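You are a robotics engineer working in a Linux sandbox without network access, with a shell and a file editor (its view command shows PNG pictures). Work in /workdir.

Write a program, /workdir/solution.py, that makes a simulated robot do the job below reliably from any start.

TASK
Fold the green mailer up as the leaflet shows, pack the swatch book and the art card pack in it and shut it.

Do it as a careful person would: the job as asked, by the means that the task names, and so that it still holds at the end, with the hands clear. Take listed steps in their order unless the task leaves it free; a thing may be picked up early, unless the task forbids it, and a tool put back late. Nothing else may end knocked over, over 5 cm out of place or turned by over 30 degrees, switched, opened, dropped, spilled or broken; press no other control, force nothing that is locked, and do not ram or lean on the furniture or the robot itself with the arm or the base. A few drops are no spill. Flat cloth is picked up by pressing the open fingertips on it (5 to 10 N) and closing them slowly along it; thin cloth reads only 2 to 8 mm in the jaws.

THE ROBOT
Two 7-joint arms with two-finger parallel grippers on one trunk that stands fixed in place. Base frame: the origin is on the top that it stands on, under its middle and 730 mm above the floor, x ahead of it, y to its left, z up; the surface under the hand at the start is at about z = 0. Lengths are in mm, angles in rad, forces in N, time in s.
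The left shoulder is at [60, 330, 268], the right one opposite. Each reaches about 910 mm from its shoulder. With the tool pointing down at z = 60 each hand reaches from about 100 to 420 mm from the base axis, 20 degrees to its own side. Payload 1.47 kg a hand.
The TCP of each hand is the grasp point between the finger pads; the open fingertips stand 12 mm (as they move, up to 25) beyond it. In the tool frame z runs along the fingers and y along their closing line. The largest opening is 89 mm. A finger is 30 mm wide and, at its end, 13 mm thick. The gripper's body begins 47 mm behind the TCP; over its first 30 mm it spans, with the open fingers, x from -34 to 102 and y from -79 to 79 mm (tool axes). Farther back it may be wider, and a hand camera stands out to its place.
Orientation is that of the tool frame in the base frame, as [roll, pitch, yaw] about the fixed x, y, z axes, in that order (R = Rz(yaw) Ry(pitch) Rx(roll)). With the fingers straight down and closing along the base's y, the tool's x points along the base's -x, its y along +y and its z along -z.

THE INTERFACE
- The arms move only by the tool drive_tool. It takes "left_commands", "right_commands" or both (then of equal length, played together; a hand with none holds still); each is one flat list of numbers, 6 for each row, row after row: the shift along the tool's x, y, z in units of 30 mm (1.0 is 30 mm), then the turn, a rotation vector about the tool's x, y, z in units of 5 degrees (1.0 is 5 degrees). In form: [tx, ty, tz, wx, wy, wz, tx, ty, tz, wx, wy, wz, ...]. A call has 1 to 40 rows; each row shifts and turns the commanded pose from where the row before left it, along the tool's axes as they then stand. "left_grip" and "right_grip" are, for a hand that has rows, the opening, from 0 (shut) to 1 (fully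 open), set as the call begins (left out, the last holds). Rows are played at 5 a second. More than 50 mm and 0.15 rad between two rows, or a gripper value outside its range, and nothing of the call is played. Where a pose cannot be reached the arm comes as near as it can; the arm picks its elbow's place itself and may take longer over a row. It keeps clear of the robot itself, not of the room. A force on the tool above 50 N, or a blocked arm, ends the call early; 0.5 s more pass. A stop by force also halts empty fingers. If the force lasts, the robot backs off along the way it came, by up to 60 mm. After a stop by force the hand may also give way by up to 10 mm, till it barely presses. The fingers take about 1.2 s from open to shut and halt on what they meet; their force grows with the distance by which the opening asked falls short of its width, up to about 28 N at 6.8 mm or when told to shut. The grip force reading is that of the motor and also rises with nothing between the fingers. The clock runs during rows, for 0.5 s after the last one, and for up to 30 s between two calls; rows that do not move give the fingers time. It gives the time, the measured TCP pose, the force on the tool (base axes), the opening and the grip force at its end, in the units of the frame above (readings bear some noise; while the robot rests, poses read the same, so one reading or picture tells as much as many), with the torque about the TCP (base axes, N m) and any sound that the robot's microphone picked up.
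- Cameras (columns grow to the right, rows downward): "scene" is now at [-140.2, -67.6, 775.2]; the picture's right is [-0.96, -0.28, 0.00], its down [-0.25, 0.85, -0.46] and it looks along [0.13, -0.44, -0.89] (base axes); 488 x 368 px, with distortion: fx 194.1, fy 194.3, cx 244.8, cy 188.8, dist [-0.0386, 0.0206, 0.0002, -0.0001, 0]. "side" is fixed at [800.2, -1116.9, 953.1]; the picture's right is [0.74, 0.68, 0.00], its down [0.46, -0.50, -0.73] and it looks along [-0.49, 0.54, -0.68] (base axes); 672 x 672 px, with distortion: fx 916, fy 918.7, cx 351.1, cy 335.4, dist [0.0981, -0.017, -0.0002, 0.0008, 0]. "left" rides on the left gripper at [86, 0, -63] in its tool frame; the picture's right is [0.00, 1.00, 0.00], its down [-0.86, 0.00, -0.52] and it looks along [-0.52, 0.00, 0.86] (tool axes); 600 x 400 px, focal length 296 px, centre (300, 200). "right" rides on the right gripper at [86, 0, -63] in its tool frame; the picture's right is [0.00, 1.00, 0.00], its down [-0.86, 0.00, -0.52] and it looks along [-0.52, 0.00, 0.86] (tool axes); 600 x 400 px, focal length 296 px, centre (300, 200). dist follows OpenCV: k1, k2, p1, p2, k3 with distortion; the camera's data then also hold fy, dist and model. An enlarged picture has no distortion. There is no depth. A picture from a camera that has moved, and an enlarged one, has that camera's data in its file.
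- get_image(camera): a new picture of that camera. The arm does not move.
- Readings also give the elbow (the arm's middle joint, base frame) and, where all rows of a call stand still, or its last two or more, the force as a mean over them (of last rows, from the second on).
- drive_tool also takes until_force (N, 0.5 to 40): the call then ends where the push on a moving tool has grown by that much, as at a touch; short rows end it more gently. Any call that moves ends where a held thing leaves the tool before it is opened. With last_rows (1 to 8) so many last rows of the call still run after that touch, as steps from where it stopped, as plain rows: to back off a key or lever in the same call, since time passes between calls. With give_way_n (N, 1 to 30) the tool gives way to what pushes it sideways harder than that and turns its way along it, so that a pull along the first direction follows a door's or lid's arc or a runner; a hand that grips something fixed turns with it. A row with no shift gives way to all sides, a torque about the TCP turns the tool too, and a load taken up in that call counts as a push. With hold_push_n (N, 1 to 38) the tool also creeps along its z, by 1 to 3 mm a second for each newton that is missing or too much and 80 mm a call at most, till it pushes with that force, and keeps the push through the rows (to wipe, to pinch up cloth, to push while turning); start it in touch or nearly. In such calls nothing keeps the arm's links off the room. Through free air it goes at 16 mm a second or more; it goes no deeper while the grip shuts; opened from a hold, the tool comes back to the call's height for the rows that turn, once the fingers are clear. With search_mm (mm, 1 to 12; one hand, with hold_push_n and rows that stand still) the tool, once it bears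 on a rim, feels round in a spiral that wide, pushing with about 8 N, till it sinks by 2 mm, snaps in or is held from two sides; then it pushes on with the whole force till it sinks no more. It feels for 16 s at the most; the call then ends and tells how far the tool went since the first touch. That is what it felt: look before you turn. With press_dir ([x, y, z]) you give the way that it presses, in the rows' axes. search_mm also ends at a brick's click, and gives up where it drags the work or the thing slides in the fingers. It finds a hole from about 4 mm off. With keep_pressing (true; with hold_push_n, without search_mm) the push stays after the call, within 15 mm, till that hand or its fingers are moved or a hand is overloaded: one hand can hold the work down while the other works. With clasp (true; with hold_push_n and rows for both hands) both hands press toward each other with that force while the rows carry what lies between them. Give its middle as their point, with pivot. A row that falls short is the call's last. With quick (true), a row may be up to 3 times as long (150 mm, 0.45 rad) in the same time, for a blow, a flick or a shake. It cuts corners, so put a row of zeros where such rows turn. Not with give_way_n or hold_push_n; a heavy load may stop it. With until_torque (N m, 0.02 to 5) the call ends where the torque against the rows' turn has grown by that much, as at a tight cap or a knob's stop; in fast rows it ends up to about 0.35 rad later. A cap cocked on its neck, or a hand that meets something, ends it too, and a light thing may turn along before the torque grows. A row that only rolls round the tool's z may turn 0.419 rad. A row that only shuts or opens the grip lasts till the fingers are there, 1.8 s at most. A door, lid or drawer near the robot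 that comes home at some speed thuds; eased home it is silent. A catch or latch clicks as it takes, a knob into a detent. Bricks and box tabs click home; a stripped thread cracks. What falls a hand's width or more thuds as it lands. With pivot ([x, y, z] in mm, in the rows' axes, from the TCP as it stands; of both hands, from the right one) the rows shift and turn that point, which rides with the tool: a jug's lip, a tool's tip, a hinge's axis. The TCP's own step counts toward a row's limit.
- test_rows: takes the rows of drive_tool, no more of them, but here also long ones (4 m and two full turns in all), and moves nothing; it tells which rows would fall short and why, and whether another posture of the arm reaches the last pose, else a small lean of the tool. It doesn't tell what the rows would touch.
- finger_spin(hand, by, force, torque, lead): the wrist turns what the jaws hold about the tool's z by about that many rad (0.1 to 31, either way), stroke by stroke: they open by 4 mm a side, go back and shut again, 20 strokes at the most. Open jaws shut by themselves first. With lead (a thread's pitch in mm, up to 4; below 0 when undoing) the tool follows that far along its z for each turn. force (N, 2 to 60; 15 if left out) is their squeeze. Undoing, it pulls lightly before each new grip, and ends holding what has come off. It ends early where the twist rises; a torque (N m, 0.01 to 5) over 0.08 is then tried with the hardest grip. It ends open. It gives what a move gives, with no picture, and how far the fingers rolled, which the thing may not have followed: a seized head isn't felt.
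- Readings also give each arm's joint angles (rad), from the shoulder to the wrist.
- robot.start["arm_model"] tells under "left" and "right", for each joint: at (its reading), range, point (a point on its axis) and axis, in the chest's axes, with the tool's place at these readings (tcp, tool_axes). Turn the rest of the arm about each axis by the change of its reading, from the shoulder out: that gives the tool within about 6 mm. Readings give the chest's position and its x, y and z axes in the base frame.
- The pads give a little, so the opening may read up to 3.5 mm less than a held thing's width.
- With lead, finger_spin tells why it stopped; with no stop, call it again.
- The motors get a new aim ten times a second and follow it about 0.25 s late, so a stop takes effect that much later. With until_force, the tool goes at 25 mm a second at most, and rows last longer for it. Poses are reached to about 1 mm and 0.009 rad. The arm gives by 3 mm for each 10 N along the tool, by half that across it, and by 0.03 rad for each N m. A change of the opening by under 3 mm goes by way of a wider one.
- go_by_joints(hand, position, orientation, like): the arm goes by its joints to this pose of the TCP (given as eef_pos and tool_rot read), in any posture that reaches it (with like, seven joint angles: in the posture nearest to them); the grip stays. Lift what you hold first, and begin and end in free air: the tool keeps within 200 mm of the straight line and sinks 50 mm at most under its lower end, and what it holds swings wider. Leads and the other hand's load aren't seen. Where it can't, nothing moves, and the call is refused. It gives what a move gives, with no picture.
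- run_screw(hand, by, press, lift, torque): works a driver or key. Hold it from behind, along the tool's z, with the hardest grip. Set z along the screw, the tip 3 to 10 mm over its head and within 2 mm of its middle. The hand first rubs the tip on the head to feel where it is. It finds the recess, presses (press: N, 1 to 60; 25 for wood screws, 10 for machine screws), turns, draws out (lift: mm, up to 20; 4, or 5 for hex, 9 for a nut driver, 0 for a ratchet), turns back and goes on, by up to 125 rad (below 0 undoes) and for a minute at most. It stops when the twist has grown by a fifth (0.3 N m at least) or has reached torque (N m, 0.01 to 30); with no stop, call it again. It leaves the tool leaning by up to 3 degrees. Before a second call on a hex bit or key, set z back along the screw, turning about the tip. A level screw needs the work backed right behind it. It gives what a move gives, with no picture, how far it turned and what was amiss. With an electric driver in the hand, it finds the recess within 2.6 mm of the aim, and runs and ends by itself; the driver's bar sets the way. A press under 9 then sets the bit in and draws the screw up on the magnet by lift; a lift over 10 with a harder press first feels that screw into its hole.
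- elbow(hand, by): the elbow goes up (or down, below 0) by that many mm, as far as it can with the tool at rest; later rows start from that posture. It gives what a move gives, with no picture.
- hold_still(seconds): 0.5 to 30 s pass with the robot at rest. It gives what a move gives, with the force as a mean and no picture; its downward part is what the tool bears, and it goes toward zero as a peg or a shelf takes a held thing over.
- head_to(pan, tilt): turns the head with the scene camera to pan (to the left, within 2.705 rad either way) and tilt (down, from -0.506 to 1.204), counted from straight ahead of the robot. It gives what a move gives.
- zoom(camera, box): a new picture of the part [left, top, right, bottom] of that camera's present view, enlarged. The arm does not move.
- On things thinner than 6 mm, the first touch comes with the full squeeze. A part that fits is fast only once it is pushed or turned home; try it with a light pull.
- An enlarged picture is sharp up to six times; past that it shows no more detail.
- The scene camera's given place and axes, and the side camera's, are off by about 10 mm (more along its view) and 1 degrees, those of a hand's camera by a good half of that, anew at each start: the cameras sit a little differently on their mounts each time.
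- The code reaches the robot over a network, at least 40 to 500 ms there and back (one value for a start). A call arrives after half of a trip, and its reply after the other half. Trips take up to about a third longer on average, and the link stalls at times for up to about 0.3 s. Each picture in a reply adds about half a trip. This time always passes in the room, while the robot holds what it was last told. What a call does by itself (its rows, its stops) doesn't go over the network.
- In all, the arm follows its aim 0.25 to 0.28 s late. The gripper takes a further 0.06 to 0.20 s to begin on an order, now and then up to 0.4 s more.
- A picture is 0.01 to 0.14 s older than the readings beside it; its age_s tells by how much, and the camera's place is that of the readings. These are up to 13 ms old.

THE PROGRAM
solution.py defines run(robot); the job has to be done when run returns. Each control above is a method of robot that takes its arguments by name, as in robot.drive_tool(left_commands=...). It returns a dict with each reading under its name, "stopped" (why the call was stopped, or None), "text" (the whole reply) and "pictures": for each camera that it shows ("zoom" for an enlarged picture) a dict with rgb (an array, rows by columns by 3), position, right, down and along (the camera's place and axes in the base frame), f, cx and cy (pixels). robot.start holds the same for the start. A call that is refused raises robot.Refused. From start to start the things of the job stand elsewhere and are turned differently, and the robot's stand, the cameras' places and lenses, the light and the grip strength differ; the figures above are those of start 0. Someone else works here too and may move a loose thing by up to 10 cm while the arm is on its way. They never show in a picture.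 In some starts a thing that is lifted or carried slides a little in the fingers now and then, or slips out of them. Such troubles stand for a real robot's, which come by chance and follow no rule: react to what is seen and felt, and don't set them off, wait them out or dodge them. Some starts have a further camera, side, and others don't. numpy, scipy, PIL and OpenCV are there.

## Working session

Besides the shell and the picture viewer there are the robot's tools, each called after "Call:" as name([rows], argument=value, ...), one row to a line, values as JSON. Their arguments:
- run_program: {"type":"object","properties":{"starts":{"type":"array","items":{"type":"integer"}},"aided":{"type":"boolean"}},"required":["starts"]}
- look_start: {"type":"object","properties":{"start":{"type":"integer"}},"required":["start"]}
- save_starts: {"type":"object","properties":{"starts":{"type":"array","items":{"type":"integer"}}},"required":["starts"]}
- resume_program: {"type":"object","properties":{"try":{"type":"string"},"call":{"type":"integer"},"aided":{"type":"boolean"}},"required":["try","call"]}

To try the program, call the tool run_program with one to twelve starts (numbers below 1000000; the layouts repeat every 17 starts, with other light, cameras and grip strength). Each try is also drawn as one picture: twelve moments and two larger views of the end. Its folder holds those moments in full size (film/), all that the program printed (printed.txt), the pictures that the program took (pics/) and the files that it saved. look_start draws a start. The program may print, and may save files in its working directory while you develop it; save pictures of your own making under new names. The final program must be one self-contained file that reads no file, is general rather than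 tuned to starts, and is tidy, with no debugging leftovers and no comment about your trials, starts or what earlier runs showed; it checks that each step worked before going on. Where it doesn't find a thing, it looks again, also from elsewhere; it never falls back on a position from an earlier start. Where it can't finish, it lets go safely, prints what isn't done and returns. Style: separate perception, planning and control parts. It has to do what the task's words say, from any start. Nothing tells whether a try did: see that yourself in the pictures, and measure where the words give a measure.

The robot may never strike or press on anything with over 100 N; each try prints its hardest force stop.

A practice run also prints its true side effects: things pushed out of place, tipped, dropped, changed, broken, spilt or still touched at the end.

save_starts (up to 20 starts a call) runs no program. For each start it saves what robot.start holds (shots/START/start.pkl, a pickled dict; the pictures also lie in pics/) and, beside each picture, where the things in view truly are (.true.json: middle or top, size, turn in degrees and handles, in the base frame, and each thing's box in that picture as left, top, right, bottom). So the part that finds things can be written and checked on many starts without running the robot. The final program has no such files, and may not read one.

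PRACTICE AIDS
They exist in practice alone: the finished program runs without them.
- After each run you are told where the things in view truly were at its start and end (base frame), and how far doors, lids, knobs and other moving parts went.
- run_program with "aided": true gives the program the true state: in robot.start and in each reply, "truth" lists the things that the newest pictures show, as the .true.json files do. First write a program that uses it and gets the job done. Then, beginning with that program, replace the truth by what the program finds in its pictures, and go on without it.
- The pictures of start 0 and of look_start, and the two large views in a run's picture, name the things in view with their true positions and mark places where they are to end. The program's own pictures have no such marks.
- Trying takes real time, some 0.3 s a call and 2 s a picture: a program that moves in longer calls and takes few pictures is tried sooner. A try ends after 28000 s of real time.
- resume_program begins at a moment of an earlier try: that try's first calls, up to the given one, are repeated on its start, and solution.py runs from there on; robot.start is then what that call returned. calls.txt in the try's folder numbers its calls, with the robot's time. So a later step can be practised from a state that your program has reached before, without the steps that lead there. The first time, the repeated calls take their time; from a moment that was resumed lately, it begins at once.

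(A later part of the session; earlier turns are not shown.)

View /workdir/runs/084_start6/film.png

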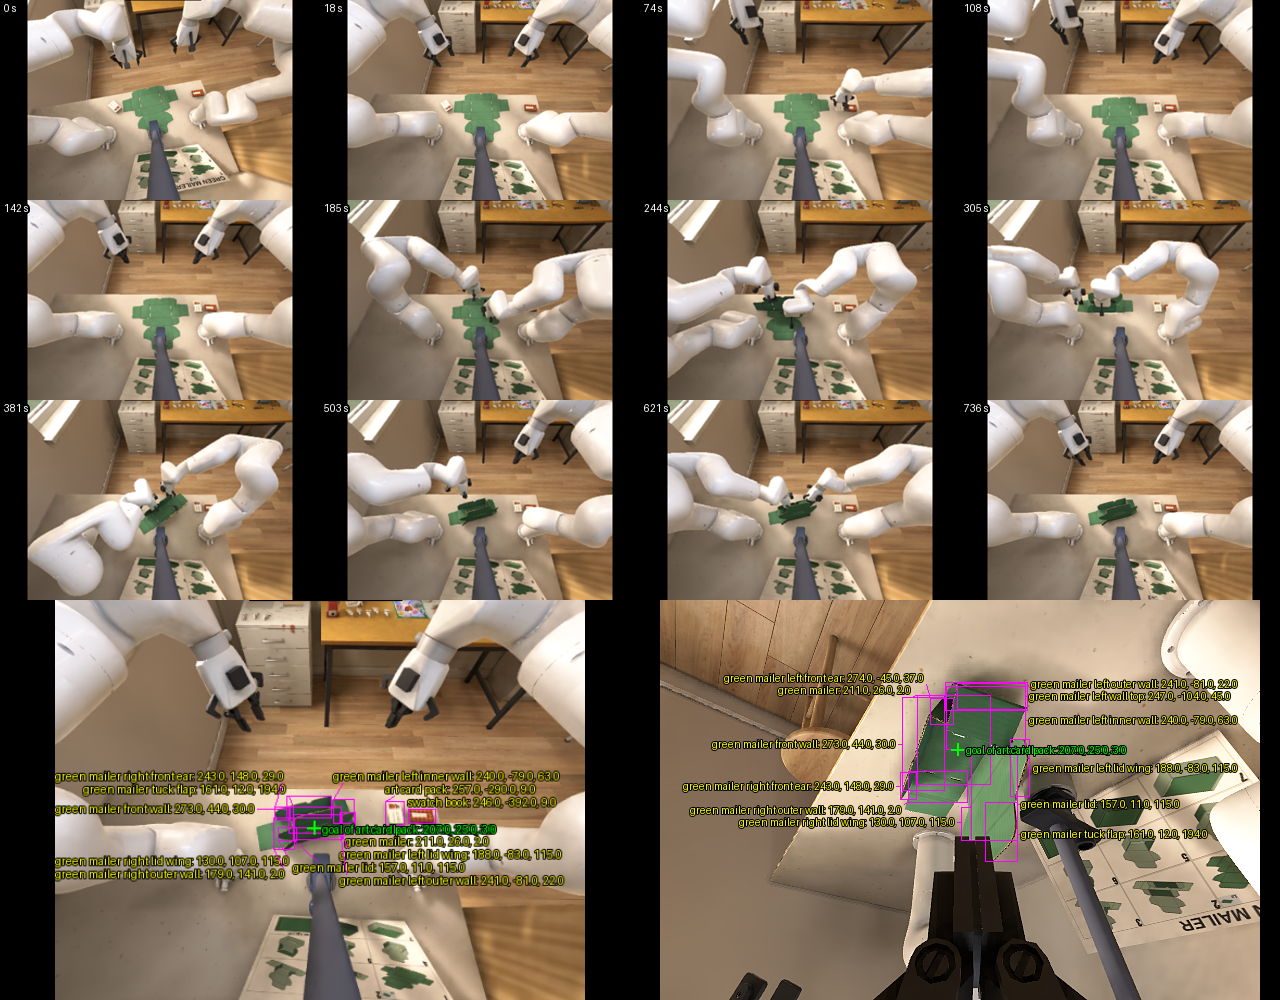

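```bash
cd /workdir && awk '/== s8/,/== s11/' runs/084_start6/log.txt | cut -c1-150 | sed 's/roll the right //'; echo; awk '/== s8/,/== s9/' runs/084_start9/log.txt | cut -c1-150| sed 's/roll the left //'
```

```text
== s8 @185 raise the right side f F2 (215,29,105) fr87 ba76 bel-22 fer89 li6 ber91 or39 
200  go_by r p[258, -79, 190] w0 F[0, 0, 1][0, 0, 0]  
201  drive r p[205, -146, 175] w0 F[0, 0, -1][0, 0, 1]  
202  drive r p[135, -117, 144] w0 F[0, 0, 0][0, 0, 0]  
203  drive r p[194, -102, 146] w0 F[1, 1, -1][-1, 0, 0]  
204  drive r p[164, -110, 144] w0 F[0, 0, 0][-1, 1, 0]  
205  drive r p[232, -163, 177] w0 F[0, 0, 0][0, 0, 0]  
206  drive r p[276, -192, 39] w0 F[0, 0, 1][0, 0, 0]  
207  drive r p[244, -67, 127] w0 F[0, 0, 0][1, -1, 1]  
208  drive r p[253, -81, 128] w0 F[1, 1, 0][0, -1, 1]  
209  drive r p[257, -100, 124] w60 F[0, 0, 0][0, 0, 0]  
210  drive r p[244, -49, 76] w61 F[-1, 0, -2][1, -1, 3]  
211  drive r p[246, -52, 82] w37 F[0, 0, -1][2, 0, 3]  
212  drive r p[248, -60, 82] w24 F[0, 0, 0][1, -1, 0]  
213  drive r p[246, -55, 73] w24 F[1, 1, 0][0, -2, 1] stopped in row 3 (right hand): the held thing left the tool; 
214  drive r p[246, -56, 72] w24 F[0, 0, 0][0, 0, 2]  
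215  drive r p[246, -50, 64] w23 F[0, 0, 0][0, 0, 1] stopped in row 3 (right hand): the held thing left the tool; 
216  drive r p[246, -50, 64] w22 F[-1, 0, -1][2, 1, 3]  
217  drive r p[243, -44, 42] w28 F[0, 0, -1][0, 1, 1]  
218  drive r p[244, -47, 40] w20 F[-1, -1, -1][1, 0, 2]  
219  drive r p[245, -52, 44] w10 F[-1, 1, 5][1, -1, -6]  
220  drive r p[246, -52, 40] w9 F[2, -2, -1][-1, 1, -1]  
221  drive r p[246, -51, 40] w30 F[0, 0, -1][0, 2, 1]  
222  drive r p[262, -47, 115] w30 F[0, 1, 0][0, 0, 0]  
223  drive r p[243, -51, 105] w8 F[-2, 1, 0][2, -2, 3]  
224  drive r p[241, -52, 94] w0 F[0, 0, 0][0, 0, 1] stopped in row 5 (right hand): the held thing left the tool; 
225  drive r p[242, -51, 91] w0 F[0, 0, 0][0, 1, 1] stopped in row 4 (right hand): the force on the tool changed 
226  drive r p[242, -51, 90] w0 F[2, -1, -1][-1, 0, 7]  
227  drive r p[242, -50, 88] w0 F[1, 0, 0][-2, -1, 10]  
228  drive r p[242, -50, 87] w0 F[1, -1, -1][-5, -3, 19]  
229  drive r p[242, -49, 86] w0 F[0, 0, -1][-7, -4, 24]  
230  drive r p[242, -48, 86] w0 F[0, 1, -1][-7, -4, 26]  
231  drive r p[240, -52, 150] w0 F[-1, 0, 1][0, 0, 0]  
232  go_by r p[359, -187, 380] w0 F[0, 1, 0][0, 1, 0]  
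-- e23 observe  s0.89 -1.4,0.4,-0.3 ir64+10  4s
== s9 @199 side in F27 (215,28,105) fr88 ba82 bel-22 fer89 li5 ber91 ir64 TROUBLE the outer right panel stands at 41 degrees v55
238  drive l p[256, 91, 49] w44 F[-1, 0, -1][0, 0, 0]  
239  drive l p[255, 99, 123] w44 F[-1, 0, -1][0, 0, 0]  
240  go_by l p[360, 188, 381] w44 F[0, 0, 0][0, 0, 0]  
-- e24 observe  s0.92 0.6,0.1,0.0 wr10-9 ir64+4  10s
244  go_by l p[296, 114, 147] w44 F[0, 0, 0][0, 0, 0]  
245  drive l p[295, 112, 132] w50 F[1, 0, 0][0, -1, -1]  
-- e25 confirm  0.6,0.2,-0.1   3s
248  drive l p[257, 92, 48] w50 F[0, 0, 0][0, 0, 1]  
249  drive l p[257, 92, 49] w3 F[0, 2, 3][0, 0, 0]  
250  drive l p[256, 90, 49] w3 F[0, -1, 1][-1, 0, 0]  
-- e26 observe  s0.94 0.1,0.5,-0.2 ir64+4  5s
253  go_by r p[258, -78, 190] w0 F[0, -1, 1][0, -1, 0]  
254  drive r p[204, -147, 174] w0 F[0, 0, 0][0, 0, 0]  
255  drive r p[134, -118, 145] w0 F[-1, 0, 0][0, 0, 0]  
256  drive r p[193, -102, 145] w0 F[1, 1, 1][1, 0, 1]  
257  drive r p[164, -110, 145] w0 F[0, 0, 0][-1, 1, 0]  
258  drive r p[229, -165, 178] w0 F[0, -1, 0][0, 1, 0]  
259  drive r p[254, -101, 81] w86 F[0, 0, -1][0, 0, 0]  
260  drive r p[239, -32, 80] w86 F[1, 2, -1][-1, -1, 1]  
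261  drive r p[244, -47, 84] w52 F[0, 1, 1][0, -1, -1]  
262  drive r p[246, -53, 82] w38 F[0, 1, -1][1, -2, 1]  
263  drive r p[246, -59, 81] w22 F[-1, 3, 1][2, -4, 0]  
264  drive r p[247, -56, 73] w23 F[-1, 1, 0][0, 0, -1] stopped in row 3 (right hand): the held thing left the tool; 
265  drive r p[247, -56, 73] w21 F[-1, 1, -1][1, 0, 2]  
266  drive r p[244, -53, 66] w24 F[1, 0, 1][1, 1, 0] stopped in row 3 (right hand): the held thing left the tool; 
267  drive r p[245, -52, 64] w20 F[2, -2, 0][-1, 1, 0]  
268  drive r p[244, -46, 43] w28 F[0, -1, 0][0, 1, 0]  
269  drive r p[244, -49, 39] w19 F[0, -1, 0][1, 1, 0]  
270  drive r p[245, -53, 45] w9 F[1, 0, 3][-1, 0, -4]  
271  drive r p[245, -52, 42] w9 F[1, -1, 0][-3, 0, -1]  
272  drive r p[245, -52, 42] w31 F[0, 0, 0][-1, 1, 1]  
273  drive r p[259, -49, 113] w30 F[-1, 0, 1][0, 0, -1]  
274  drive r p[241, -52, 101] w0 F[1, 0, 0][-1, 0, 1] stopped in row 5 (right hand): the held thing left the tool; 
275  drive r p[240, -52, 102] w0 F[2, 0, 0][0, 0, 0]  
276  drive r p[240, -53, 91] w0 F[0, 0, 0][-1, 1, 1] stopped in row 6 (right hand): the force on the tool changed 
277  drive r p[240, -52, 90] w0 F[0, -1, -1][-4, -2, 11]  
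278  drive r p[240, -52, 89] w0 F[0, 1, 0][-8, -6, 23]  
279  drive r p[240, -52, 89] w0 F[0, 2, 1][-8, -7, 24]  
280  drive r p[240, -51, 90] w0 F[2, 1, -1][-10, -8, 31]  
281  drive r p[241, -50, 150] w0 F[0, 1, 1][0, 0, 0]  
282  go_by r p[359, -188, 381] w0 F[0, 0, 0][1, -1, 1]  
-- e27 observe  s0.94 -0.4,0.3,-0.1   5s
== s10 @243 side in F33 (214,28,105) fr88 ba86 bel-22 fer89 li6 ber91 ir68 TROUBLE the outer right panel stands at 41 degrees v67
288  drive l p[256, 91, 49] w44 F[0, 0, 0][0, 0, 0]  
289  drive l p[257, 101, 123] w44 F[1, 0, 0][0, 0, -1]  
290  go_by l p[359, 188, 381] w44 F[0, 0, -1][0, -1, 0]  
-- e28 observe  s0.91 0.3,0.0,-0.4 wr10-10  9s
294  go_by l p[296, 114, 148] w44 F[1, 0, 0][0, 0, 0]  
295  drive l p[296, 114, 133] w50 F[0, 0, 0][0, 0, 1]  
-- e29 confirm  0.3,0.1,-0.2   3s
298  drive l p[256, 94, 51] w50 F[0, 0, 1][0, 0, 0]  
299  drive l p[256, 94, 52] w3 F[0, 3, 8][1, 0, 0]  
300  drive l p[254, 91, 53] w3 F[-3, 1, 11][-1, 0, 1]  
-- e30 observe  s0.92 -0.3,-0.0,-0.1   4s
303  go_by r p[258, -78, 191] w0 F[1, -1, 5][0, -1, 0]  
304  drive r p[204, -146, 176] w0 F[0, -1, 5][0, 0, 0]  
305  drive r p[135, -121, 144] w0 F[0, -1, 4][-1, -1, 0]  
306  drive r p[192, -104, 144] w0 F[1, 0, 6][-1, -1, 0]  
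307  drive r p[162, -111, 145] w0 F[1, 1, 6][-1, 0, 0]  
308  drive r p[228, -166, 174] w0 F[-1, 1, 6][0, 0, 0]  
309  drive r p[254, -100, 80] w86 F[0, -1, 4][0, 0, 0]  
310  drive r p[236, -34, 79] w86 F[0, 0, 6][0, 0, -1]  
311  drive r p[243, -48, 83] w52 F[0, 0, 4][1, 0, 0]  
312  drive r p[243, -54, 80] w38 F[0, 1, 4][1, -2, 0]  
313  drive r p[246, -60, 83] w22 F[-1, 0, 4][0, -1, 0]  
314  drive r p[245, -57, 73] w23 F[0, 0, 5][0, 0, 2]  
315  drive r p[244, -53, 63] w22 F[0, 0, 3][-1, 0, 1]  
316  drive r p[242, -46, 42] w28 F[0, -2, 4][0, 2, 0]  
317  drive r p[243, -49, 40] w19 F[0, 0, 5][0, 0, 0]  
318  drive r p[243, -53, 45] w9 F[-1, 2, 7][1, -2, -5]  
319  drive r p[244, -53, 42] w9 F[1, 1, 6][-2, -2, 2]  
320  drive r p[244, -53, 42] w31 F[0, 1, 6][0, 1, 0]  
321  drive r p[259, -51, 114] w30 F[0, 0, 8][0, 0, 0]  
322  drive r p[239, -54, 100] w0 F[-1, 0, 6][0, 0, 1]  
323  drive r p[238, -54, 91] w0 F[-1, 2, 7][0, -1, 0] stopped in row 6 (right hand): the force on the tool changed 
324  drive r p[239, -53, 91] w0 F[0, 1, 2][-4, 0, 8]  
325  drive r p[239, -53, 90] w0 F[1, 0, 0][-6, -4, 18]  
326  drive r p[239, -52, 90] w0 F[1, 2, 0][-10, -5, 27]  
327  drive r p[237, -53, 149] w0 F[1, 0, 0][0, 1, 0]  
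328  go_by r p[359, -188, 381] w0 F[1, 0, -1][0, 0, 0]  
-- e31 observe  s0.94 -0.3,0.2,-0.2 ir69+5  5s
== s11 @293 side in F29 (214,27,105) fr88 ba86 bel-22 li7 fer89 ber91 ir69 TROUBLE the outer right panel stands at 41 degrees v79

== s8 @219 raise the left side fl F4 (215,-27,75) fr88 ba76 fel90 ber-20 li5 bel91 ol37 
234   go_by l p[301, 133, 195] w0 F[0, 0, 0][-1, 0, 0]  
235   drive l p[204, 146, 175] w0 F[0, 1, 0][-1, 0, 0]  
236   drive l p[135, 119, 144] w0 F[0, 0, 1][-1, 0, 0]  
237   drive l p[194, 103, 145] w0 F[-1, 0, 0][0, 1, -1]  
238   drive l p[164, 110, 145] w0 F[1, -1, 0][1, 1, 0]  
239   drive l p[230, 165, 176] w0 F[0, 1, 1][-1, 0, 0]  
240   drive l p[278, 195, 34] w0 F[0, 0, -1][-1, -1, 0]  
241   drive l p[243, 69, 127] w0 F[0, 0, 1][0, 0, 1]  
242   drive l p[252, 81, 128] w0 F[1, 1, 0][1, 0, -1]  
243   drive l p[256, 99, 125] w60 F[0, 0, 0][0, -1, 0]  
244   drive l p[243, 49, 76] w61 F[0, 0, 2][-1, -1, 0]  
245   drive l p[245, 53, 81] w39 F[1, 1, 0][-1, -1, 0]  
246   drive l p[246, 59, 83] w23 F[0, 2, 2][0, -1, -1]  
247   drive l p[247, 56, 78] w24 F[0, 0, 0][0, 0, -1] stopped in row 3 (left hand): the held thing left the tool;  
248   drive l p[248, 56, 76] w23 F[0, 0, 2][0, 0, 2] stopped in row 2 (left hand): the held thing left the tool;  
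249   drive l p[248, 56, 74] w22 F[-1, 1, 7][0, 0, 0]  
250   drive l p[246, 50, 63] w22 F[0, -3, 2][0, 0, 1]  
251   drive l p[243, 45, 42] w28 F[0, 0, 1][1, 1, 2]  
252   drive l p[244, 46, 42] w24 F[-3, -1, 10][2, 2, -1]  
253   drive l p[245, 51, 45] w9 F[0, 2, -2][0, -2, 1]  
254   drive l p[245, 51, 44] w9 F[-4, 4, 8][0, -3, 0]  
255   drive l p[245, 52, 41] w30 F[0, 0, 1][-1, 0, 1]  
256   drive l p[261, 48, 114] w30 F[0, -1, 1][0, 0, 0]  
257   drive l p[242, 53, 100] w0 F[0, 0, 0][0, 1, 1]  
258   drive l p[240, 53, 91] w0 F[0, 1, 1][0, 0, 0] stopped in row 5 (left hand): the force on the tool changed  heard: click, click
259   drive l p[241, 52, 91] w0 F[-3, 2, 9][1, 0, -1]  
260   drive l p[241, 52, 90] w0 F[-6, 5, 19][2, -1, -2]  
261   drive l p[241, 51, 90] w0 F[-6, 8, 25][1, -2, -1]  
262   drive l p[241, 51, 90] w0 F[-11, 9, 29][1, -2, 0]  
263   drive l p[240, 52, 150] w0 F[0, 1, 0][0, 0, 0]  
264   go_by l p[359, 188, 381] w0 F[0, 0, 1][-1, 0, 0]  
-- e28 observe  s1.03 -0.2,0.6,0.1 il86+6 tl93-5  6s
== s9 @233 side in F32 (216,-28,75) fr88 ba86 ber-20 fel89 li6 il86 tl93 ol90 
```

```bash
cd /workdir && ls runs/084_start6 runs/084_start6/film | head -40; cat dv/res.py; sed -n 1,80p dv/tools.py; for r in runs/083_start*; do echo $r; grep "^==" $r/log.txt | grep -E "roll" | cut -c4-200; done
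```

```text
runs/084_start6:
calls.txt
film
film.png
log.txt
pics
printed.txt
rec.pkl
solution.py
views00.pkl
views01.pkl

runs/084_start6/film:
00_0s.png
01_18s.png
02_74s.png
03_108s.png
04_142s.png
05_185s.png
06_244s.png
07_305s.png
08_381s.png
09_503s.png
10_621s.png
11_736s.png
"""python3 dv/res.py RUN STEP [extra files] -> builds solution.py that resumes at that step; prints call number"""
import sys,pickle,base64,os,glob
d=glob.glob(f'/workdir/runs/{sys.argv[1]}*')[0]; s=pickle.load(open(d+'/rec.pkl','rb'))['states'][int(sys.argv[2])]
open('/tmp/res.py','w').write(f"RESUME={base64.b64encode(s)!r}\n"+os.environ.get('SET','')+'\n')
os.system('cd /workdir; sh mk dv/aided.py /tmp/res.py '+' '.join(sys.argv[3:])); print(d,'call',pickle.loads(s)[1])
import sys, glob, pickle, json, time
sys.path.insert(0,'/workdir')
from PIL import Image
def build(upto='99'):
    g={}
    import types
    m=types.ModuleType('S'); sys.modules['S']=m
    src=''.join(open(f).read() for f in sorted(glob.glob('/workdir/src/*.py')) if f.split('/')[-1][:2]<=upto)
    open('/tmp/S.py','w').write(src)
    exec(compile(src,'/tmp/S.py','exec'),m.__dict__)
    import numpy as np; np.set_printoptions(precision=2,suppress=True,linewidth=200)
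    m.BARE_ROOM=m.Room(np.array([-900*m.Z]),np.ones(1),np.array([-900*m.Z]),465,0)
    return m
def start(k): return pickle.load(open(f'/workdir/shots/{k}/start.pkl','rb'))
def sheet(ims,cols,w=None,out='/workdir/v/m.png'):
    import numpy as np, cv2
    if w: ims=[cv2.resize(i,(w,int(i.shape[0]*w/i.shape[1])),interpolation=cv2.INTER_AREA if w<i.shape[1] else cv2.INTER_CUBIC) for i in ims]
    ims=[np.dstack([i]*3) if i.ndim==2 else i for i in ims]
    H=max(i.shape[0] for i in ims); W=max(i.shape[1] for i in ims); R=-(-len(ims)//cols)
    S=np.zeros((R*H,cols*W,3),np.uint8)
    for k,i in enumerate(ims): S[k//cols*H:k//cols*H+i.shape[0],k%cols*W:k%cols*W+i.shape[1]]=i
    Image.fromarray(S).save(out)
class Fake:
    def __init__(s,r): s.start=r
def views(S,f):
    out=[]; b=None
    for v in pickle.load(open(f,'rb')):
        b=b or S.Body(Fake(v['reading'])); b.reading=v['reading']; out.append(b.view(v['camera'],v['picture']))
    return out
def draw(S,v,m=None,mask=True):
    import numpy as np, cv2
    im=v.rgb.astype(np.uint8).copy()
    if mask:
        for M,col in(((v.robot_depth<1e4),(255,0,255)),(v.green>S.GREEN,(255,255,0))):
            cv2.drawContours(im,cv2.findContours(M.astype(np.uint8),cv2.RETR_LIST,cv2.CHAIN_APPROX_NONE)[0],-1,col,1)
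    if m is not None:
        for n,F in zip(S.PANELS,m.frames()):
            cv2.polylines(im,[np.round(v.project(S.PANELS[n].outline@F[:3,:2].T+F[:3,3]+1.5*F[:3,2])*16).astype(np.int32)],True,(255,0,0),1,cv2.LINE_AA,4)
    return im
def truth0(k):
    T={}
    for f in glob.glob(f'/workdir/shots/{k%17}/pics/*.true.json'):
        d=json.load(open(f))
        for t in (d if isinstance(d,list) else d.get('things',d)): T[t['name']]=t
    return T
def surveys(): return sorted(glob.glob('/workdir/runs/06[78]_*/views.pkl'))
def num(f): return int(f.split('_start')[1].split('/')[0])
def terms(S,arm,q,room):
    import numpy as np
    _,tcp,_,P=S.kinematics(arm,q); c,r=S.arm_balls(arm,q); a,s,u=(P[:,3]*[1,arm,1]).T
    return dict(quad=2*(np.hypot(np.maximum(c[...,0]+60,0),np.maximum(465-abs(c[...,1]),0))-r).min(1),ez=u-380,lim=300*np.minimum(q-S.JOINT_LOW,S.JOINT_HIGH-q).min(1)-12,q6=200*q[:,5],
      mast=S.capsule_gap(c,r,S.MAST),col=S.capsule_gap(c[:,-10:],r[-10:],[S.column(-arm)]),stand=2*S.stand_gap(c,r,room),q4=300*(3.06-q[:,3]),own=1.5*((np.linalg.norm(c[:,:2,None]-c[:,None,18:],axis=3)-r[:2,None]-r[18:]).min((1,2))-44),other=2*S.ball_gap(c[:,:-2],r[:-2],room.other_centres,room.other_radii)-26)
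def hterms(S,way,room):
    import numpy as np
    P=np.array(S.subdivided(way,30,0.2)); c,r=S.hand_balls(P[:,:3,:3],P[:,:3,3],room.opening)
    return {k:round(v.min()) for k,v in dict(mast=S.capsule_gap(c,r,S.MAST+[S.column(1),S.column(-1)]),stand=S.stand_gap(c,r,room),floor=(c[...,2]-r).min(1)-25,things=S.ball_gap(c,r,room.things,0),other=S.ball_gap(c,r,room.other_centres,room.other_radii)).items() if v.min()<30}
def explain(S,arm,joints,tool,way,room,height,barred):
    import numpy as np
    print('  from',tool[:3,3].round(),'to',way[0][:3,3].round(),way[0][:3,2].round(1),'x',way[0][:3,0].round(1))
    for e in S.side_ways(arm,way[0],height)[:3]:
        e=e[::-1]; E=S.postures(arm,e[0])
        if not len(E): print('  no posture'); continue
        m=S.way_margin(arm,E,e+way,room)[0]; k=m.argmax(); Q,miss=S.track(arm,E[k:k+1],e+way); t=terms(S,arm,Q[:,0],room)
        print('  own',round(m[k]),{a:(round(v.min()),int(v.argmin())) for a,v in t.items() if v.min()<30},len(Q),'hand',hterms(S,e,room),'swing',round(S.swing_margin(arm,joints,E[k:k+1],room)[0]))
def rec(run):
    import glob
    d=glob.glob(f'/workdir/runs/{run}')[0]; R=pickle.load(open(d+'/rec.pkl','rb'))
    if 'V' not in R: R['V']=[v for f in sorted(glob.glob(d+'/views??.pkl')) for v in pickle.load(open(f,'rb'))]
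    return R
def rviews(S,R,idx,seats=None):
    import cv2
    out=[]; b=None
    for i in idx:
        v=R['V'][i]; b=b or S.Body(Fake(v['reading'])); b.reading=v['reading']
        if seats is not None: b.seats=seats
        out.append(b.view(v['camera'],{**v['picture'],'rgb':cv2.imdecode(v['picture']['rgb'],1)}))
    return out
def devns(S):
    src=open('/workdir/dv/aided.py').read(); exec(src[:src.index('class Rec:')],S.__dict__)
    S.true_item=lambda t:S.flat_pose(*t['centre'][:2],t['yaw'])
runs/083_start0
s9 @397 roll the left side in F32 (214,-28,75) fr88 ba90 ber-34 fel90 il86 tl93 ol90 
s12 @518 roll the right side in F33 (214,27,105) fel90 fr88 il86 tl93 ol90 bel89 ba86 fer90 ir86 tr93 
runs/083_start10
s9 @339 roll the left side in F34 (214,-29,75) fr88 ba89 ber-37 fel90 il86 tl93 ol90 
s12 @463 roll the right side in F29 (215,28,105) fel90 fr88 il87 tl93 ol90 bel90 ba88 fer90 ir86 tr93 
runs/083_start2
s10 @370 roll the left side in F30 (214,-29,74) fr88 ba83 fel89 ber-32 li8 il94 tl85 ol90 
s13 @492 roll the right side in F33 (213,28,105) fel89 fr88 il94 tl85 ol90 bel89 ba85 wl16 li8 fer89 ir87 tr93 
runs/083_start22
s9 @333 roll the right side in F30 (213,28,105) fr88 ba90 bel-35 fer90 ir86 tr93 
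s12 @455 roll the left side in F33 (215,-29,75) fer90 fr88 ir86 tr93 or90 ber90 ba88 fel90 il87 tl93 
runs/083_start7
s9 @251 roll the left side in F28 (213,-30,75) fr88 ba85 fel89 ber-30 il87 tl92 ol90 
s12 @374 roll the right side in F36 (214,28,105) fel90 fr88 il87 tl92 ol90 bel89 ba86 wl9 fer90 ir86 tr93 
runs/083_start8
s9 @322 roll the left side in F31 (214,-30,75) fr88 ba86 fel89 ber-35 il89 tl90 ol90 
s12 @446 roll the right side in F29 (214,27,105) fel90 fr88 il89 tl90 ol90 bel89 ba86 wl9 fer90 ir86 tr93 
```

```bash
cd /workdir && cat src/10_models.py
```

```text
# ======================================================================================
# Models: the robot
# ======================================================================================

ARM_NAME = {1: "left", -1: "right"}
LINKS = np.array([[0, 0, 0], [0, 0, 0], [0, 0, 293], [52.5, 0, 0], [-77.5, 0, 342.5],
                  [0, 0, 0], [-76, 0, 97]], float)
FLANGE_TO_TCP = 149.8
JOINT_LOW = np.array([-3.054, -2.024, -3.054, -0.052, -3.054, -1.658, -3.054])
JOINT_HIGH = np.array([3.054, 2.059, 3.054, 3.159, 3.054, 3.106, 3.054])
FULL_OPENING = 89.0
HAND_CAMERA = np.array([86.0, 0, -63])
MAST = [(np.array([0.0, 0, 0]), np.array([0.0, 0, 55]), 47),
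        (np.array([-65.0, 0, 78]), np.array([52.0, 0, 78]), 34),
        (np.array([10.0, 0, 90]), np.array([-150.0, 0, 700]), 22)]


def shoulder(arm):
    return np.array([60.0, 330.0 * arm, 268.0])


def column(arm):
    """The fixed post under a shoulder as a capsule."""
    return shoulder(arm) * [1, 1, 0], shoulder(arm), 63


def kinematics(arm, joints):
    """Tool axes, TCP, joint axes and joint points for a batch of postures (n x 7)."""
    n = len(joints)
    axes, point = np.tile(np.eye(3), (n, 1, 1)), np.tile(shoulder(arm), (n, 1))
    joint_axes, joint_points = np.empty((n, 7, 3)), np.empty((n, 7, 3))
    cos, sin = np.cos(joints)[..., None], np.sin(joints)[..., None]
    for i in range(7):
        point = point + axes @ LINKS[i]
        a, b, about, sign = (2, 0, 1, 1) if i % 2 else (0, 1, 2, -arm)
        joint_axes[:, i], joint_points[:, i] = sign * axes[:, :, about], point
        u, v = axes[:, :, a].copy(), axes[:, :, b].copy()
        axes[:, :, a] = cos[:, i] * u + sign * sin[:, i] * v
        axes[:, :, b] = cos[:, i] * v - sign * sin[:, i] * u
    return axes * [-1, -1, 1], point + axes[:, :, 2] * FLANGE_TO_TCP, joint_axes, joint_points


def arm_balls(arm, joints):
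    """Centres (n x k x 3) and radii of balls that fill an arm from shoulder to palm."""
    axes, tcp, joint_axes, points = kinematics(arm, joints)
    side, tool = -arm * joint_axes, axes[:, :, 2]
    forearm = points[:, 5] - 250 * side[:, 4]
    spine = [(points[:, 1], 0, 0), (points[:, 1] + 75 * side[:, 1], 54, 1),
             (points[:, 1] + 130 * side[:, 2], 58, 2), (points[:, 2] - 80 * side[:, 2], 55, 2),
             (points[:, 3] + 50 * side[:, 3], 52, 2), (points[:, 3] - 70 * side[:, 3], 50, 3),
             (forearm - 50 * side[:, 3], 50, 3), (forearm + 90 * side[:, 4], 48, 2),
             (points[:, 5] - 70 * side[:, 5] - 70 * side[:, 4], 40, 3), (points[:, 5] - 60 * side[:, 5], 42, 2),
             (points[:, 5] + 35 * side[:, 5], 48, 2), (points[:, 6] - 100 * tool, 46, 2), (tcp - 105 * tool, 48, 4)]
    centres, radii = [], []
    for (a, _, _), (b, radius, count) in zip(spine, spine[1:]):
        centres += [a + k / count * (b - a) for k in range(1, count + 1)]
        radii += [radius] * count
    return np.stack(centres, 1), np.array(radii, float)


def tip_length(opening):
    """How far the fingertips stand beyond the TCP."""
    return np.sqrt(55 ** 2 - (opening / 2 - 8.985) ** 2) - 29.84


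TIP = tip_length(0)


def hand_blocks(opening):
    """The gripper with its camera as blocks in the tool frame."""
    t, o = tip_length(opening), opening / 2
    blocks = [[-22, 28, -51, 51, -100, -47], [-31, 36, -52, 52, -165, -100], [-56, -30, -15, 15, -124, -80],
              [70, 108, -15, 15, -100, -50], [31, 80, -8, 8, -130, -85]]
    finger = [(16, o, o + 6.3, t - 40, t), (8, o, o + 13, t - 40, t - 8), (14, o, o + 16, t - 55, t - 40),
              (14, o + 4, o + 30, t - 68, t - 54), (7, 64, 85, -76, -44), (7, 50, 70, -90, -72)]
    for side, (x, y0, y1, z0, z1) in product((1, -1), finger):
        blocks.append([-x, x, *sorted((side * y0, side * y1)), z0, z1])
    return np.array(blocks, float)


def hand_balls(axes, tcp, opening):
    """Centres (n x k x 3) and radii of balls that fill the gripper at n poses."""
    t, o = tip_length(opening), opening / 2
    balls = [(0, 0, -75, 42), (-40, 0, -100, 24), (55, 0, -105, 20), (89, 0, -75, 28)]
    for side in (1, -1):
        balls += [(0, side * (o + 3), t - 14, 15), (0, side * (o + 8), t - 45, 18), (0, side * 62, -62, 24)]
    balls = np.array(balls)
    return balls[:, :3] @ axes.transpose(0, 2, 1) + tcp[:, None], balls[:, 3]


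def all_balls(arm, joints, opening):
    """Centres and radii of the balls that fill an arm and its hand in one posture."""
    parts = arm_balls(arm, joints[None]), hand_balls(*kinematics(arm, joints[None])[:2], opening)
    return np.vstack([centres[0] for centres, _ in parts]), np.concatenate([radii for _, radii in parts])


# ======================================================================================
# Models: the mailer and the things that go in it
# ======================================================================================
# The mailer's frame lies under the middle of its base: x along the long side, y toward
# the lid. Each panel is described where it lies in the flat blank.

CARD = 3.0
HALF_LENGTH, HALF_DEPTH = 88.3, 54.0
FRONT_EDGE, LID_CREASE, TUCK_CREASE, TUCK_EDGE = -114.0, 115.2, 219.5, 274.0
EAR_CREASE, WING_CREASE, FLAP_EDGE = 84.8, 77.0, 217.4
BLANK_MIDDLE = np.array([0.0, 45, 0])
EARS, SIDE_PANELS = ("back ear", "front ear"), ("outer", "top", "inner")

# Each thing's frame lies under its middle, with x along its long side.
ITEMS = ("swatch book", "art card pack")
ITEM_SIZE = np.array([92.0, 53.0, 17.5])
ITEM_POINTS = np.array(list(product(np.linspace(-0.5, 0.5, 7), np.linspace(-0.5, 0.5, 4), (0, 1)))) * ITEM_SIZE


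@dataclass
class Panel:
    parent: str
    hinge: np.ndarray
    axis: np.ndarray
    outline: np.ndarray

    def samples(self, step):
        """Points that cover the panel's middle plane, its rim included."""
        low, high = self.outline.min(0), self.outline.max(0)
        contour = self.outline.astype(np.float32)
        points = [p for p in product(np.arange(low[0], high[0], step), np.arange(low[1], high[1], step))
                  if cv2.pointPolygonTest(contour, p, False) > 0]
        for a, b in zip(self.outline, np.roll(self.outline, -1, 0)):
            points += list(np.linspace(a, b, int(norm(b - a) / step) + 1, endpoint=False))
        return np.column_stack([points, np.full(len(points), CARD / 2)])


def sided(name, side):
    return f"{name} {ARM_NAME[side]}"


def make_panels():
    """The panels, parents first, with outlines that run counter-clockwise."""
    def panel(parent, hinge, axis, outline):
        outline = np.array(outline, float)
        if cv2.contourArea(outline.astype(np.float32), True) < 0:
            outline = outline[::-1]
        return Panel(parent, np.array([*hinge, CARD / 2]), axis, outline)

    def symmetric(half, flip):
        return half + [tuple(np.multiply(p, flip)) for p in half[::-1]]

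    def across(*half):
        return symmetric(list(half), (-1, 1))

    panels = {
        "base": panel("", (0, 0), X, across((HALF_LENGTH, -HALF_DEPTH), (HALF_LENGTH, HALF_DEPTH))),
        "front": panel("base", (0, -HALF_DEPTH), -X, across(
            (EAR_CREASE, -HALF_DEPTH), (EAR_CREASE, FRONT_EDGE), (10, FRONT_EDGE), (8.5, -108.5), (3.5, -104.5))),
        "back": panel("base", (0, HALF_DEPTH), X, across((EAR_CREASE, HALF_DEPTH), (EAR_CREASE, LID_CREASE))),
        "lid": panel("back", (0, LID_CREASE), X, across((WING_CREASE, LID_CREASE), (WING_CREASE, TUCK_CREASE))),
        "tuck": panel("lid", (0, TUCK_CREASE), X, across((72, TUCK_CREASE), (72, 255), (67, 267.5), (55, TUCK_EDGE))),
    }
    ear = [(EAR_CREASE, 56), (134.3, 56), (134.3, 97.5), (109.3, 110.8), (EAR_CREASE, 113)]
    wing = [(WING_CREASE, 117), (88, 119.5), (99, 126.5), (117, 145), (128.3, 163), (128.3, 194.3), (WING_CREASE, 212)]
    inner = [(156.1, 51.2), (215, 48.3)]
    for side in (1, -1):
        for name, parent, outline in (
                ("back ear", "back", ear),
                ("front ear", "front", [(x, -y) for x, y in ear]),
                ("wing", "lid", wing),
                ("outer", "base", symmetric([(HALF_LENGTH, 55), (149.3, 55)], (1, -1))),
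                ("top", sided("outer", side), symmetric([(149.3, 51), (156.1, 51)], (1, -1))),
                ("inner", sided("top", side), symmetric(inner, (1, -1)))):
            panels[sided(name, side)] = panel(parent, (side * outline[0][0], 0), -side * Y,
                                              [(side * x, y) for x, y in outline])
    return panels


PANELS = make_panels()
FOLDS = list(PANELS)[1:]
PANEL_POINTS = {name: panel.samples(12) for name, panel in PANELS.items()}
BLANK_POINTS = np.vstack([panel.samples(25) for panel in PANELS.values()])


def panel_frame(name, folds):
    """Takes a panel from its place in the flat blank to its place at these folds."""
    panel = PANELS[name]
    if not panel.parent:
        return np.eye(4)
    return panel_frame(panel.parent, folds) @ turn_about(panel.hinge, panel.axis, folds.get(name, 0))


@dataclass
class Mailer:
    frame: np.ndarray
    folds: dict = field(default_factory=lambda: dict.fromkeys(FOLDS, 0.0))

    @property
    def centre(self):
        return self.frame[:3, 3]

    @property
    def yaw(self):
        return bearing(self.frame[:3, 0])

    def folded(self, folds):
        return Mailer(self.frame, {**self.folds, **folds})

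    def frames(self):
        out = {}
        for name, panel in PANELS.items():
            out[name] = (out[panel.parent] @ turn_about(panel.hinge, panel.axis, self.folds[name])
                         if panel.parent else self.frame)
        return np.array(list(out.values()))

    def points(self):
        return np.vstack([apply(frame, PANEL_POINTS[name]) for name, frame in zip(PANELS, self.frames())])
```

```bash
cd /workdir && for r in runs/08[34]_start*; do echo $r; grep -B8 "heard: click" $r/log.txt | grep -E "^[0-9]+ " | awk '{print}' | sed -E 's/roll the (left |right) ?drive //; s/stopped in row.*(click, click)/\1/; s/stopped in row.*//' | cut -c1-110 | tail -n 18 | awk '{ if (NR%9==3||NR%9==4||NR%9==5||NR%9==0) printf "%s | ", $0; if (NR%9==0) print "" }' | tr -s ' ' | cut -c1-260; done
```

```text
runs/083_start0
429 l p[242, 46, 43] w24 F[-2, -2, 5][2, 1, 0] | ba90 bel89 il72 ol89 tl92 | 431 l p[243, 52, 46] w10 F[0, 2, -2][-1, -2, 1] | ba90 bel90 il109 ol90 tl71 | 433 l p[243, 52, 45] w10 F[-4, 4, 8][0, -3, 0] | ba90 bel90 il109 ol90 tl71 | 441 l p[239, 51, 91] w0 F[
542 r p[243, -47, 42] w24 F[1, -2, -1][-2, 0, 8] | ba86 ber89 ir70 or89 tr92 bel89 il86 ol90 tl93 | 544 r p[244, -53, 47] w10 F[-1, -2, 2][0, 1, -3] | ber90 ir109 or90 tr71 bel89 il86 ol90 tl93 | 546 r p[244, -52, 45] w10 F[-1, 1, 0][-3, -4, 10] | ber90 ir109 
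runs/083_start10
372 l p[244, 45, 42] w23 F[-3, -2, 8][0, 1, -1] | ba90 bel89 il74 ol89 tl90 | 374 l p[245, 51, 46] w9 F[1, 0, -2][0, 0, 2] | ba89 bel90 il109 ol90 tl71 | 376 l p[245, 50, 44] w9 F[-3, 1, 9][0, 0, 1] | ba89 bel90 il109 ol90 tl71 | 384 l p[240, 52, 91] w0 F[0, 1
488 r p[244, -46, 41] w25 F[1, -2, 0][-3, 2, 9] | ba88 ber89 ir67 or89 tr95 bel90 il87 ol90 tl93 | 490 r p[246, -52, 45] w9 F[-1, 2, 2][1, -1, -1] | ber90 ir109 or90 tr71 bel90 il87 ol90 tl93 | 492 r p[246, -51, 44] w9 F[0, 2, 2][0, -4, 8] | ber90 ir109 or90 t
runs/083_start2
407 l p[245, 50, 42] w9 F[-2, 0, 3][0, 0, 0] | ba83 li8 bel90 il109 ol90 tl71 | 409 l p[246, 51, 41] w30 F[0, 0, 0][1, 0, 1] | ba83 li8 bel90 il107 ol90 tl72 | 411 l p[260, 47, 114] w30 F[0, -1, 0][1, 0, 0] | ba83 li8 bel90 il107 ol90 tl72 | 419 l p[242, 49, 9
520 r p[244, -45, 42] w23 F[1, -2, -1][-1, 1, 6] | ber89 ir74 or89 tr90 bel89 il94 ol90 tl85 | 522 r p[244, -51, 46] w9 F[-1, 2, 2][0, -2, -2] | ber90 ir109 or90 tr71 bel89 il94 ol90 tl85 | 524 r p[245, -50, 44] w9 F[0, 2, 0][-1, -2, 5] | ber90 ir109 or90 tr71
runs/083_start22
366 r p[243, -46, 41] w25 F[1, -2, 0][-2, 1, 6] | ba90 ber89 ir68 or89 tr94 | 368 r p[244, -52, 45] w9 F[0, 2, 2][2, -2, -3] | ba90 ber90 ir109 or90 tr71 | 370 r p[244, -51, 44] w9 F[0, 3, 1][-2, -4, 8] | ba90 ber90 ir109 or90 tr71 | 378 r p[239, -51, 91] w0 F
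479 l p[244, 45, 42] w25 F[-2, -1, 6][3, 2, -4] | ber90 ir86 or90 tr93 bel89 il71 ol89 tl92 | 481 l p[245, 51, 45] w9 F[0, 0, -1][0, 1, 1] | ber90 ir86 or90 tr93 bel90 il109 ol90 tl71 | 483 l p[245, 51, 44] w9 F[-4, 0, 8][1, 0, -1] | ber90 ir86 or90 tr93 bel90
runs/083_start7
285 l p[243, 44, 42] w23 F[-3, 0, 9][1, 2, 1] | ba85 bel89 il76 ol89 tl89 | 287 l p[244, 50, 46] w9 F[0, -1, -3][0, 1, 1] | ba85 bel90 il109 ol90 tl71 | 289 l p[244, 49, 44] w9 F[-4, 2, 9][1, 0, 0] | ba85 bel90 il109 ol90 tl71 | 297 l p[240, 51, 92] w0 F[0, 1,
398 r p[243, -46, 42] w24 F[1, 0, 1][-2, -1, 10] | ba86 ber89 ir71 or89 tr92 bel89 il87 ol90 tl92 | 400 r p[244, -52, 46] w9 F[-1, 2, 2][0, -2, -2] | ber90 ir109 or90 tr72 bel89 il87 ol90 tl92 | 402 r p[244, -51, 45] w9 F[1, 3, 1][-2, -2, 8] | ber90 ir108 or90
runs/083_start8
357 l p[245, 45, 44] w24 F[-3, -3, 7][1, 3, -1] | ba86 bel89 il72 ol89 tl91 | 359 l p[246, 51, 46] w9 F[0, -3, 0][1, 3, 0] | ba86 bel90 il109 ol90 tl71 | 361 l p[246, 51, 46] w9 F[-3, -2, 6][1, 2, -1] | ba86 bel90 il109 ol90 tl72 | 369 l p[241, 53, 91] w0 F[0,
470 r p[244, -47, 42] w23 F[2, -2, -2][-1, 0, 8] | ba86 ber89 ir76 or89 tr89 bel89 il89 ol90 tl90 | 472 r p[244, -53, 45] w9 F[1, 1, 1][0, -2, -1] | ber90 ir109 or90 tr71 bel89 il89 ol90 tl90 | 474 r p[245, -52, 45] w9 F[1, 2, 0][-5, -3, 11] | ber90 ir109 or90
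runs/084_start1
289 l p[242, 46, 42] w23 F[-3, -1, 9][2, 3, -1] | 290 l p[243, 52, 46] w10 F[-1, -2, -2][0, 2, 1] | 291 l p[243, 51, 44] w10 F[-3, 0, 9][0, 1, 1] | 295 l p[238, 53, 91] w0 F[0, 1, 2][0, 0, 0] click, click | 
363 r p[244, -46, 42] w24 F[2, 0, -3][-1, 0, 9] | 364 r p[243, -51, 46] w10 F[-2, 2, 1][2, -2, -2] | 365 r p[244, -51, 44] w9 F[-2, 2, -1][-1, -4, 7] | 369 r p[239, -51, 92] w0 F[1, 0, -1][0, -1, 1] click, click | 
runs/084_start3
264 l p[242, 45, 42] w24 F[-1, 1, 9][1, 2, 0] | 265 l p[242, 51, 45] w10 F[2, 1, -2][-2, -1, 0] | 266 l p[243, 51, 44] w10 F[-3, 2, 8][0, -2, 0] | 270 l p[237, 51, 91] w0 F[0, -1, 2][0, 1, 0] click, click | 
337 r p[242, -46, 41] w24 F[1, -3, -1][0, 2, 6] | 338 r p[242, -53, 46] w10 F[-1, -1, 3][1, 2, -3] | 339 r p[243, -52, 43] w9 F[0, -3, 1][0, 2, 2] | 343 r p[238, -52, 91] w0 F[1, 1, 0][0, -1, 0] click, click | 
runs/084_start4
423 l p[244, 47, 42] w23 F[-2, 0, 6][3, 1, 0] | 424 l p[244, 52, 45] w9 F[1, 2, -2][0, 0, 2] | 425 l p[244, 52, 44] w9 F[-2, 0, 7][-1, -1, 0] | 429 l p[240, 53, 91] w0 F[0, 1, 0][0, 0, 0] click, click | 
495 r p[244, -46, 42] w24 F[2, -3, -2][-2, 4, 7] | 496 r p[244, -51, 46] w9 F[1, 1, 0][-1, -1, -2] | 497 r p[245, -51, 45] w9 F[0, 3, -1][0, -3, 7] | 501 r p[239, -51, 91] w0 F[1, -2, -1][-1, 0, 0] click, click | 
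runs/084_start6
runs/084_start7
220 l p[244, 46, 42] w22 F[-2, 2, 9][1, 1, -1] | 221 l p[244, 52, 45] w10 F[1, 2, -3][-1, -2, 1] | 222 l p[245, 52, 44] w9 F[-2, 2, 7][-1, -3, 0] | 226 l p[240, 50, 91] w0 F[0, -3, 1][1, 3, -1] click, click | 
294 r p[243, -46, 42] w23 F[0, -3, 2][0, 2, 8] | 295 r p[243, -51, 46] w9 F[-2, -1, 2][1, 1, -3] | 296 r p[244, -51, 44] w9 F[0, 0, 1][-2, 0, 8] | 300 r p[240, -51, 91] w0 F[0, 0, 1][-1, 2, 1] click, click | 
runs/084_start9
252 l p[244, 46, 42] w24 F[-3, -1, 10][2, 2, -1] | 253 l p[245, 51, 45] w9 F[0, 2, -2][0, -2, 1] | 254 l p[245, 51, 44] w9 F[-4, 4, 8][0, -3, 0] | 258 l p[240, 53, 91] w0 F[0, 1, 1][0, 0, 0] click, click | 
324 r p[244, -46, 42] w24 F[2, -2, -5][-3, 0, 9] | 325 r p[245, -52, 46] w9 F[1, 0, 1][0, 0, -1] | 326 r p[246, -51, 44] w10 F[1, 3, -1][-2, -2, 5] | 330 r p[240, -52, 92] w0 F[0, -1, -1][0, 0, 1] click, click | 
```

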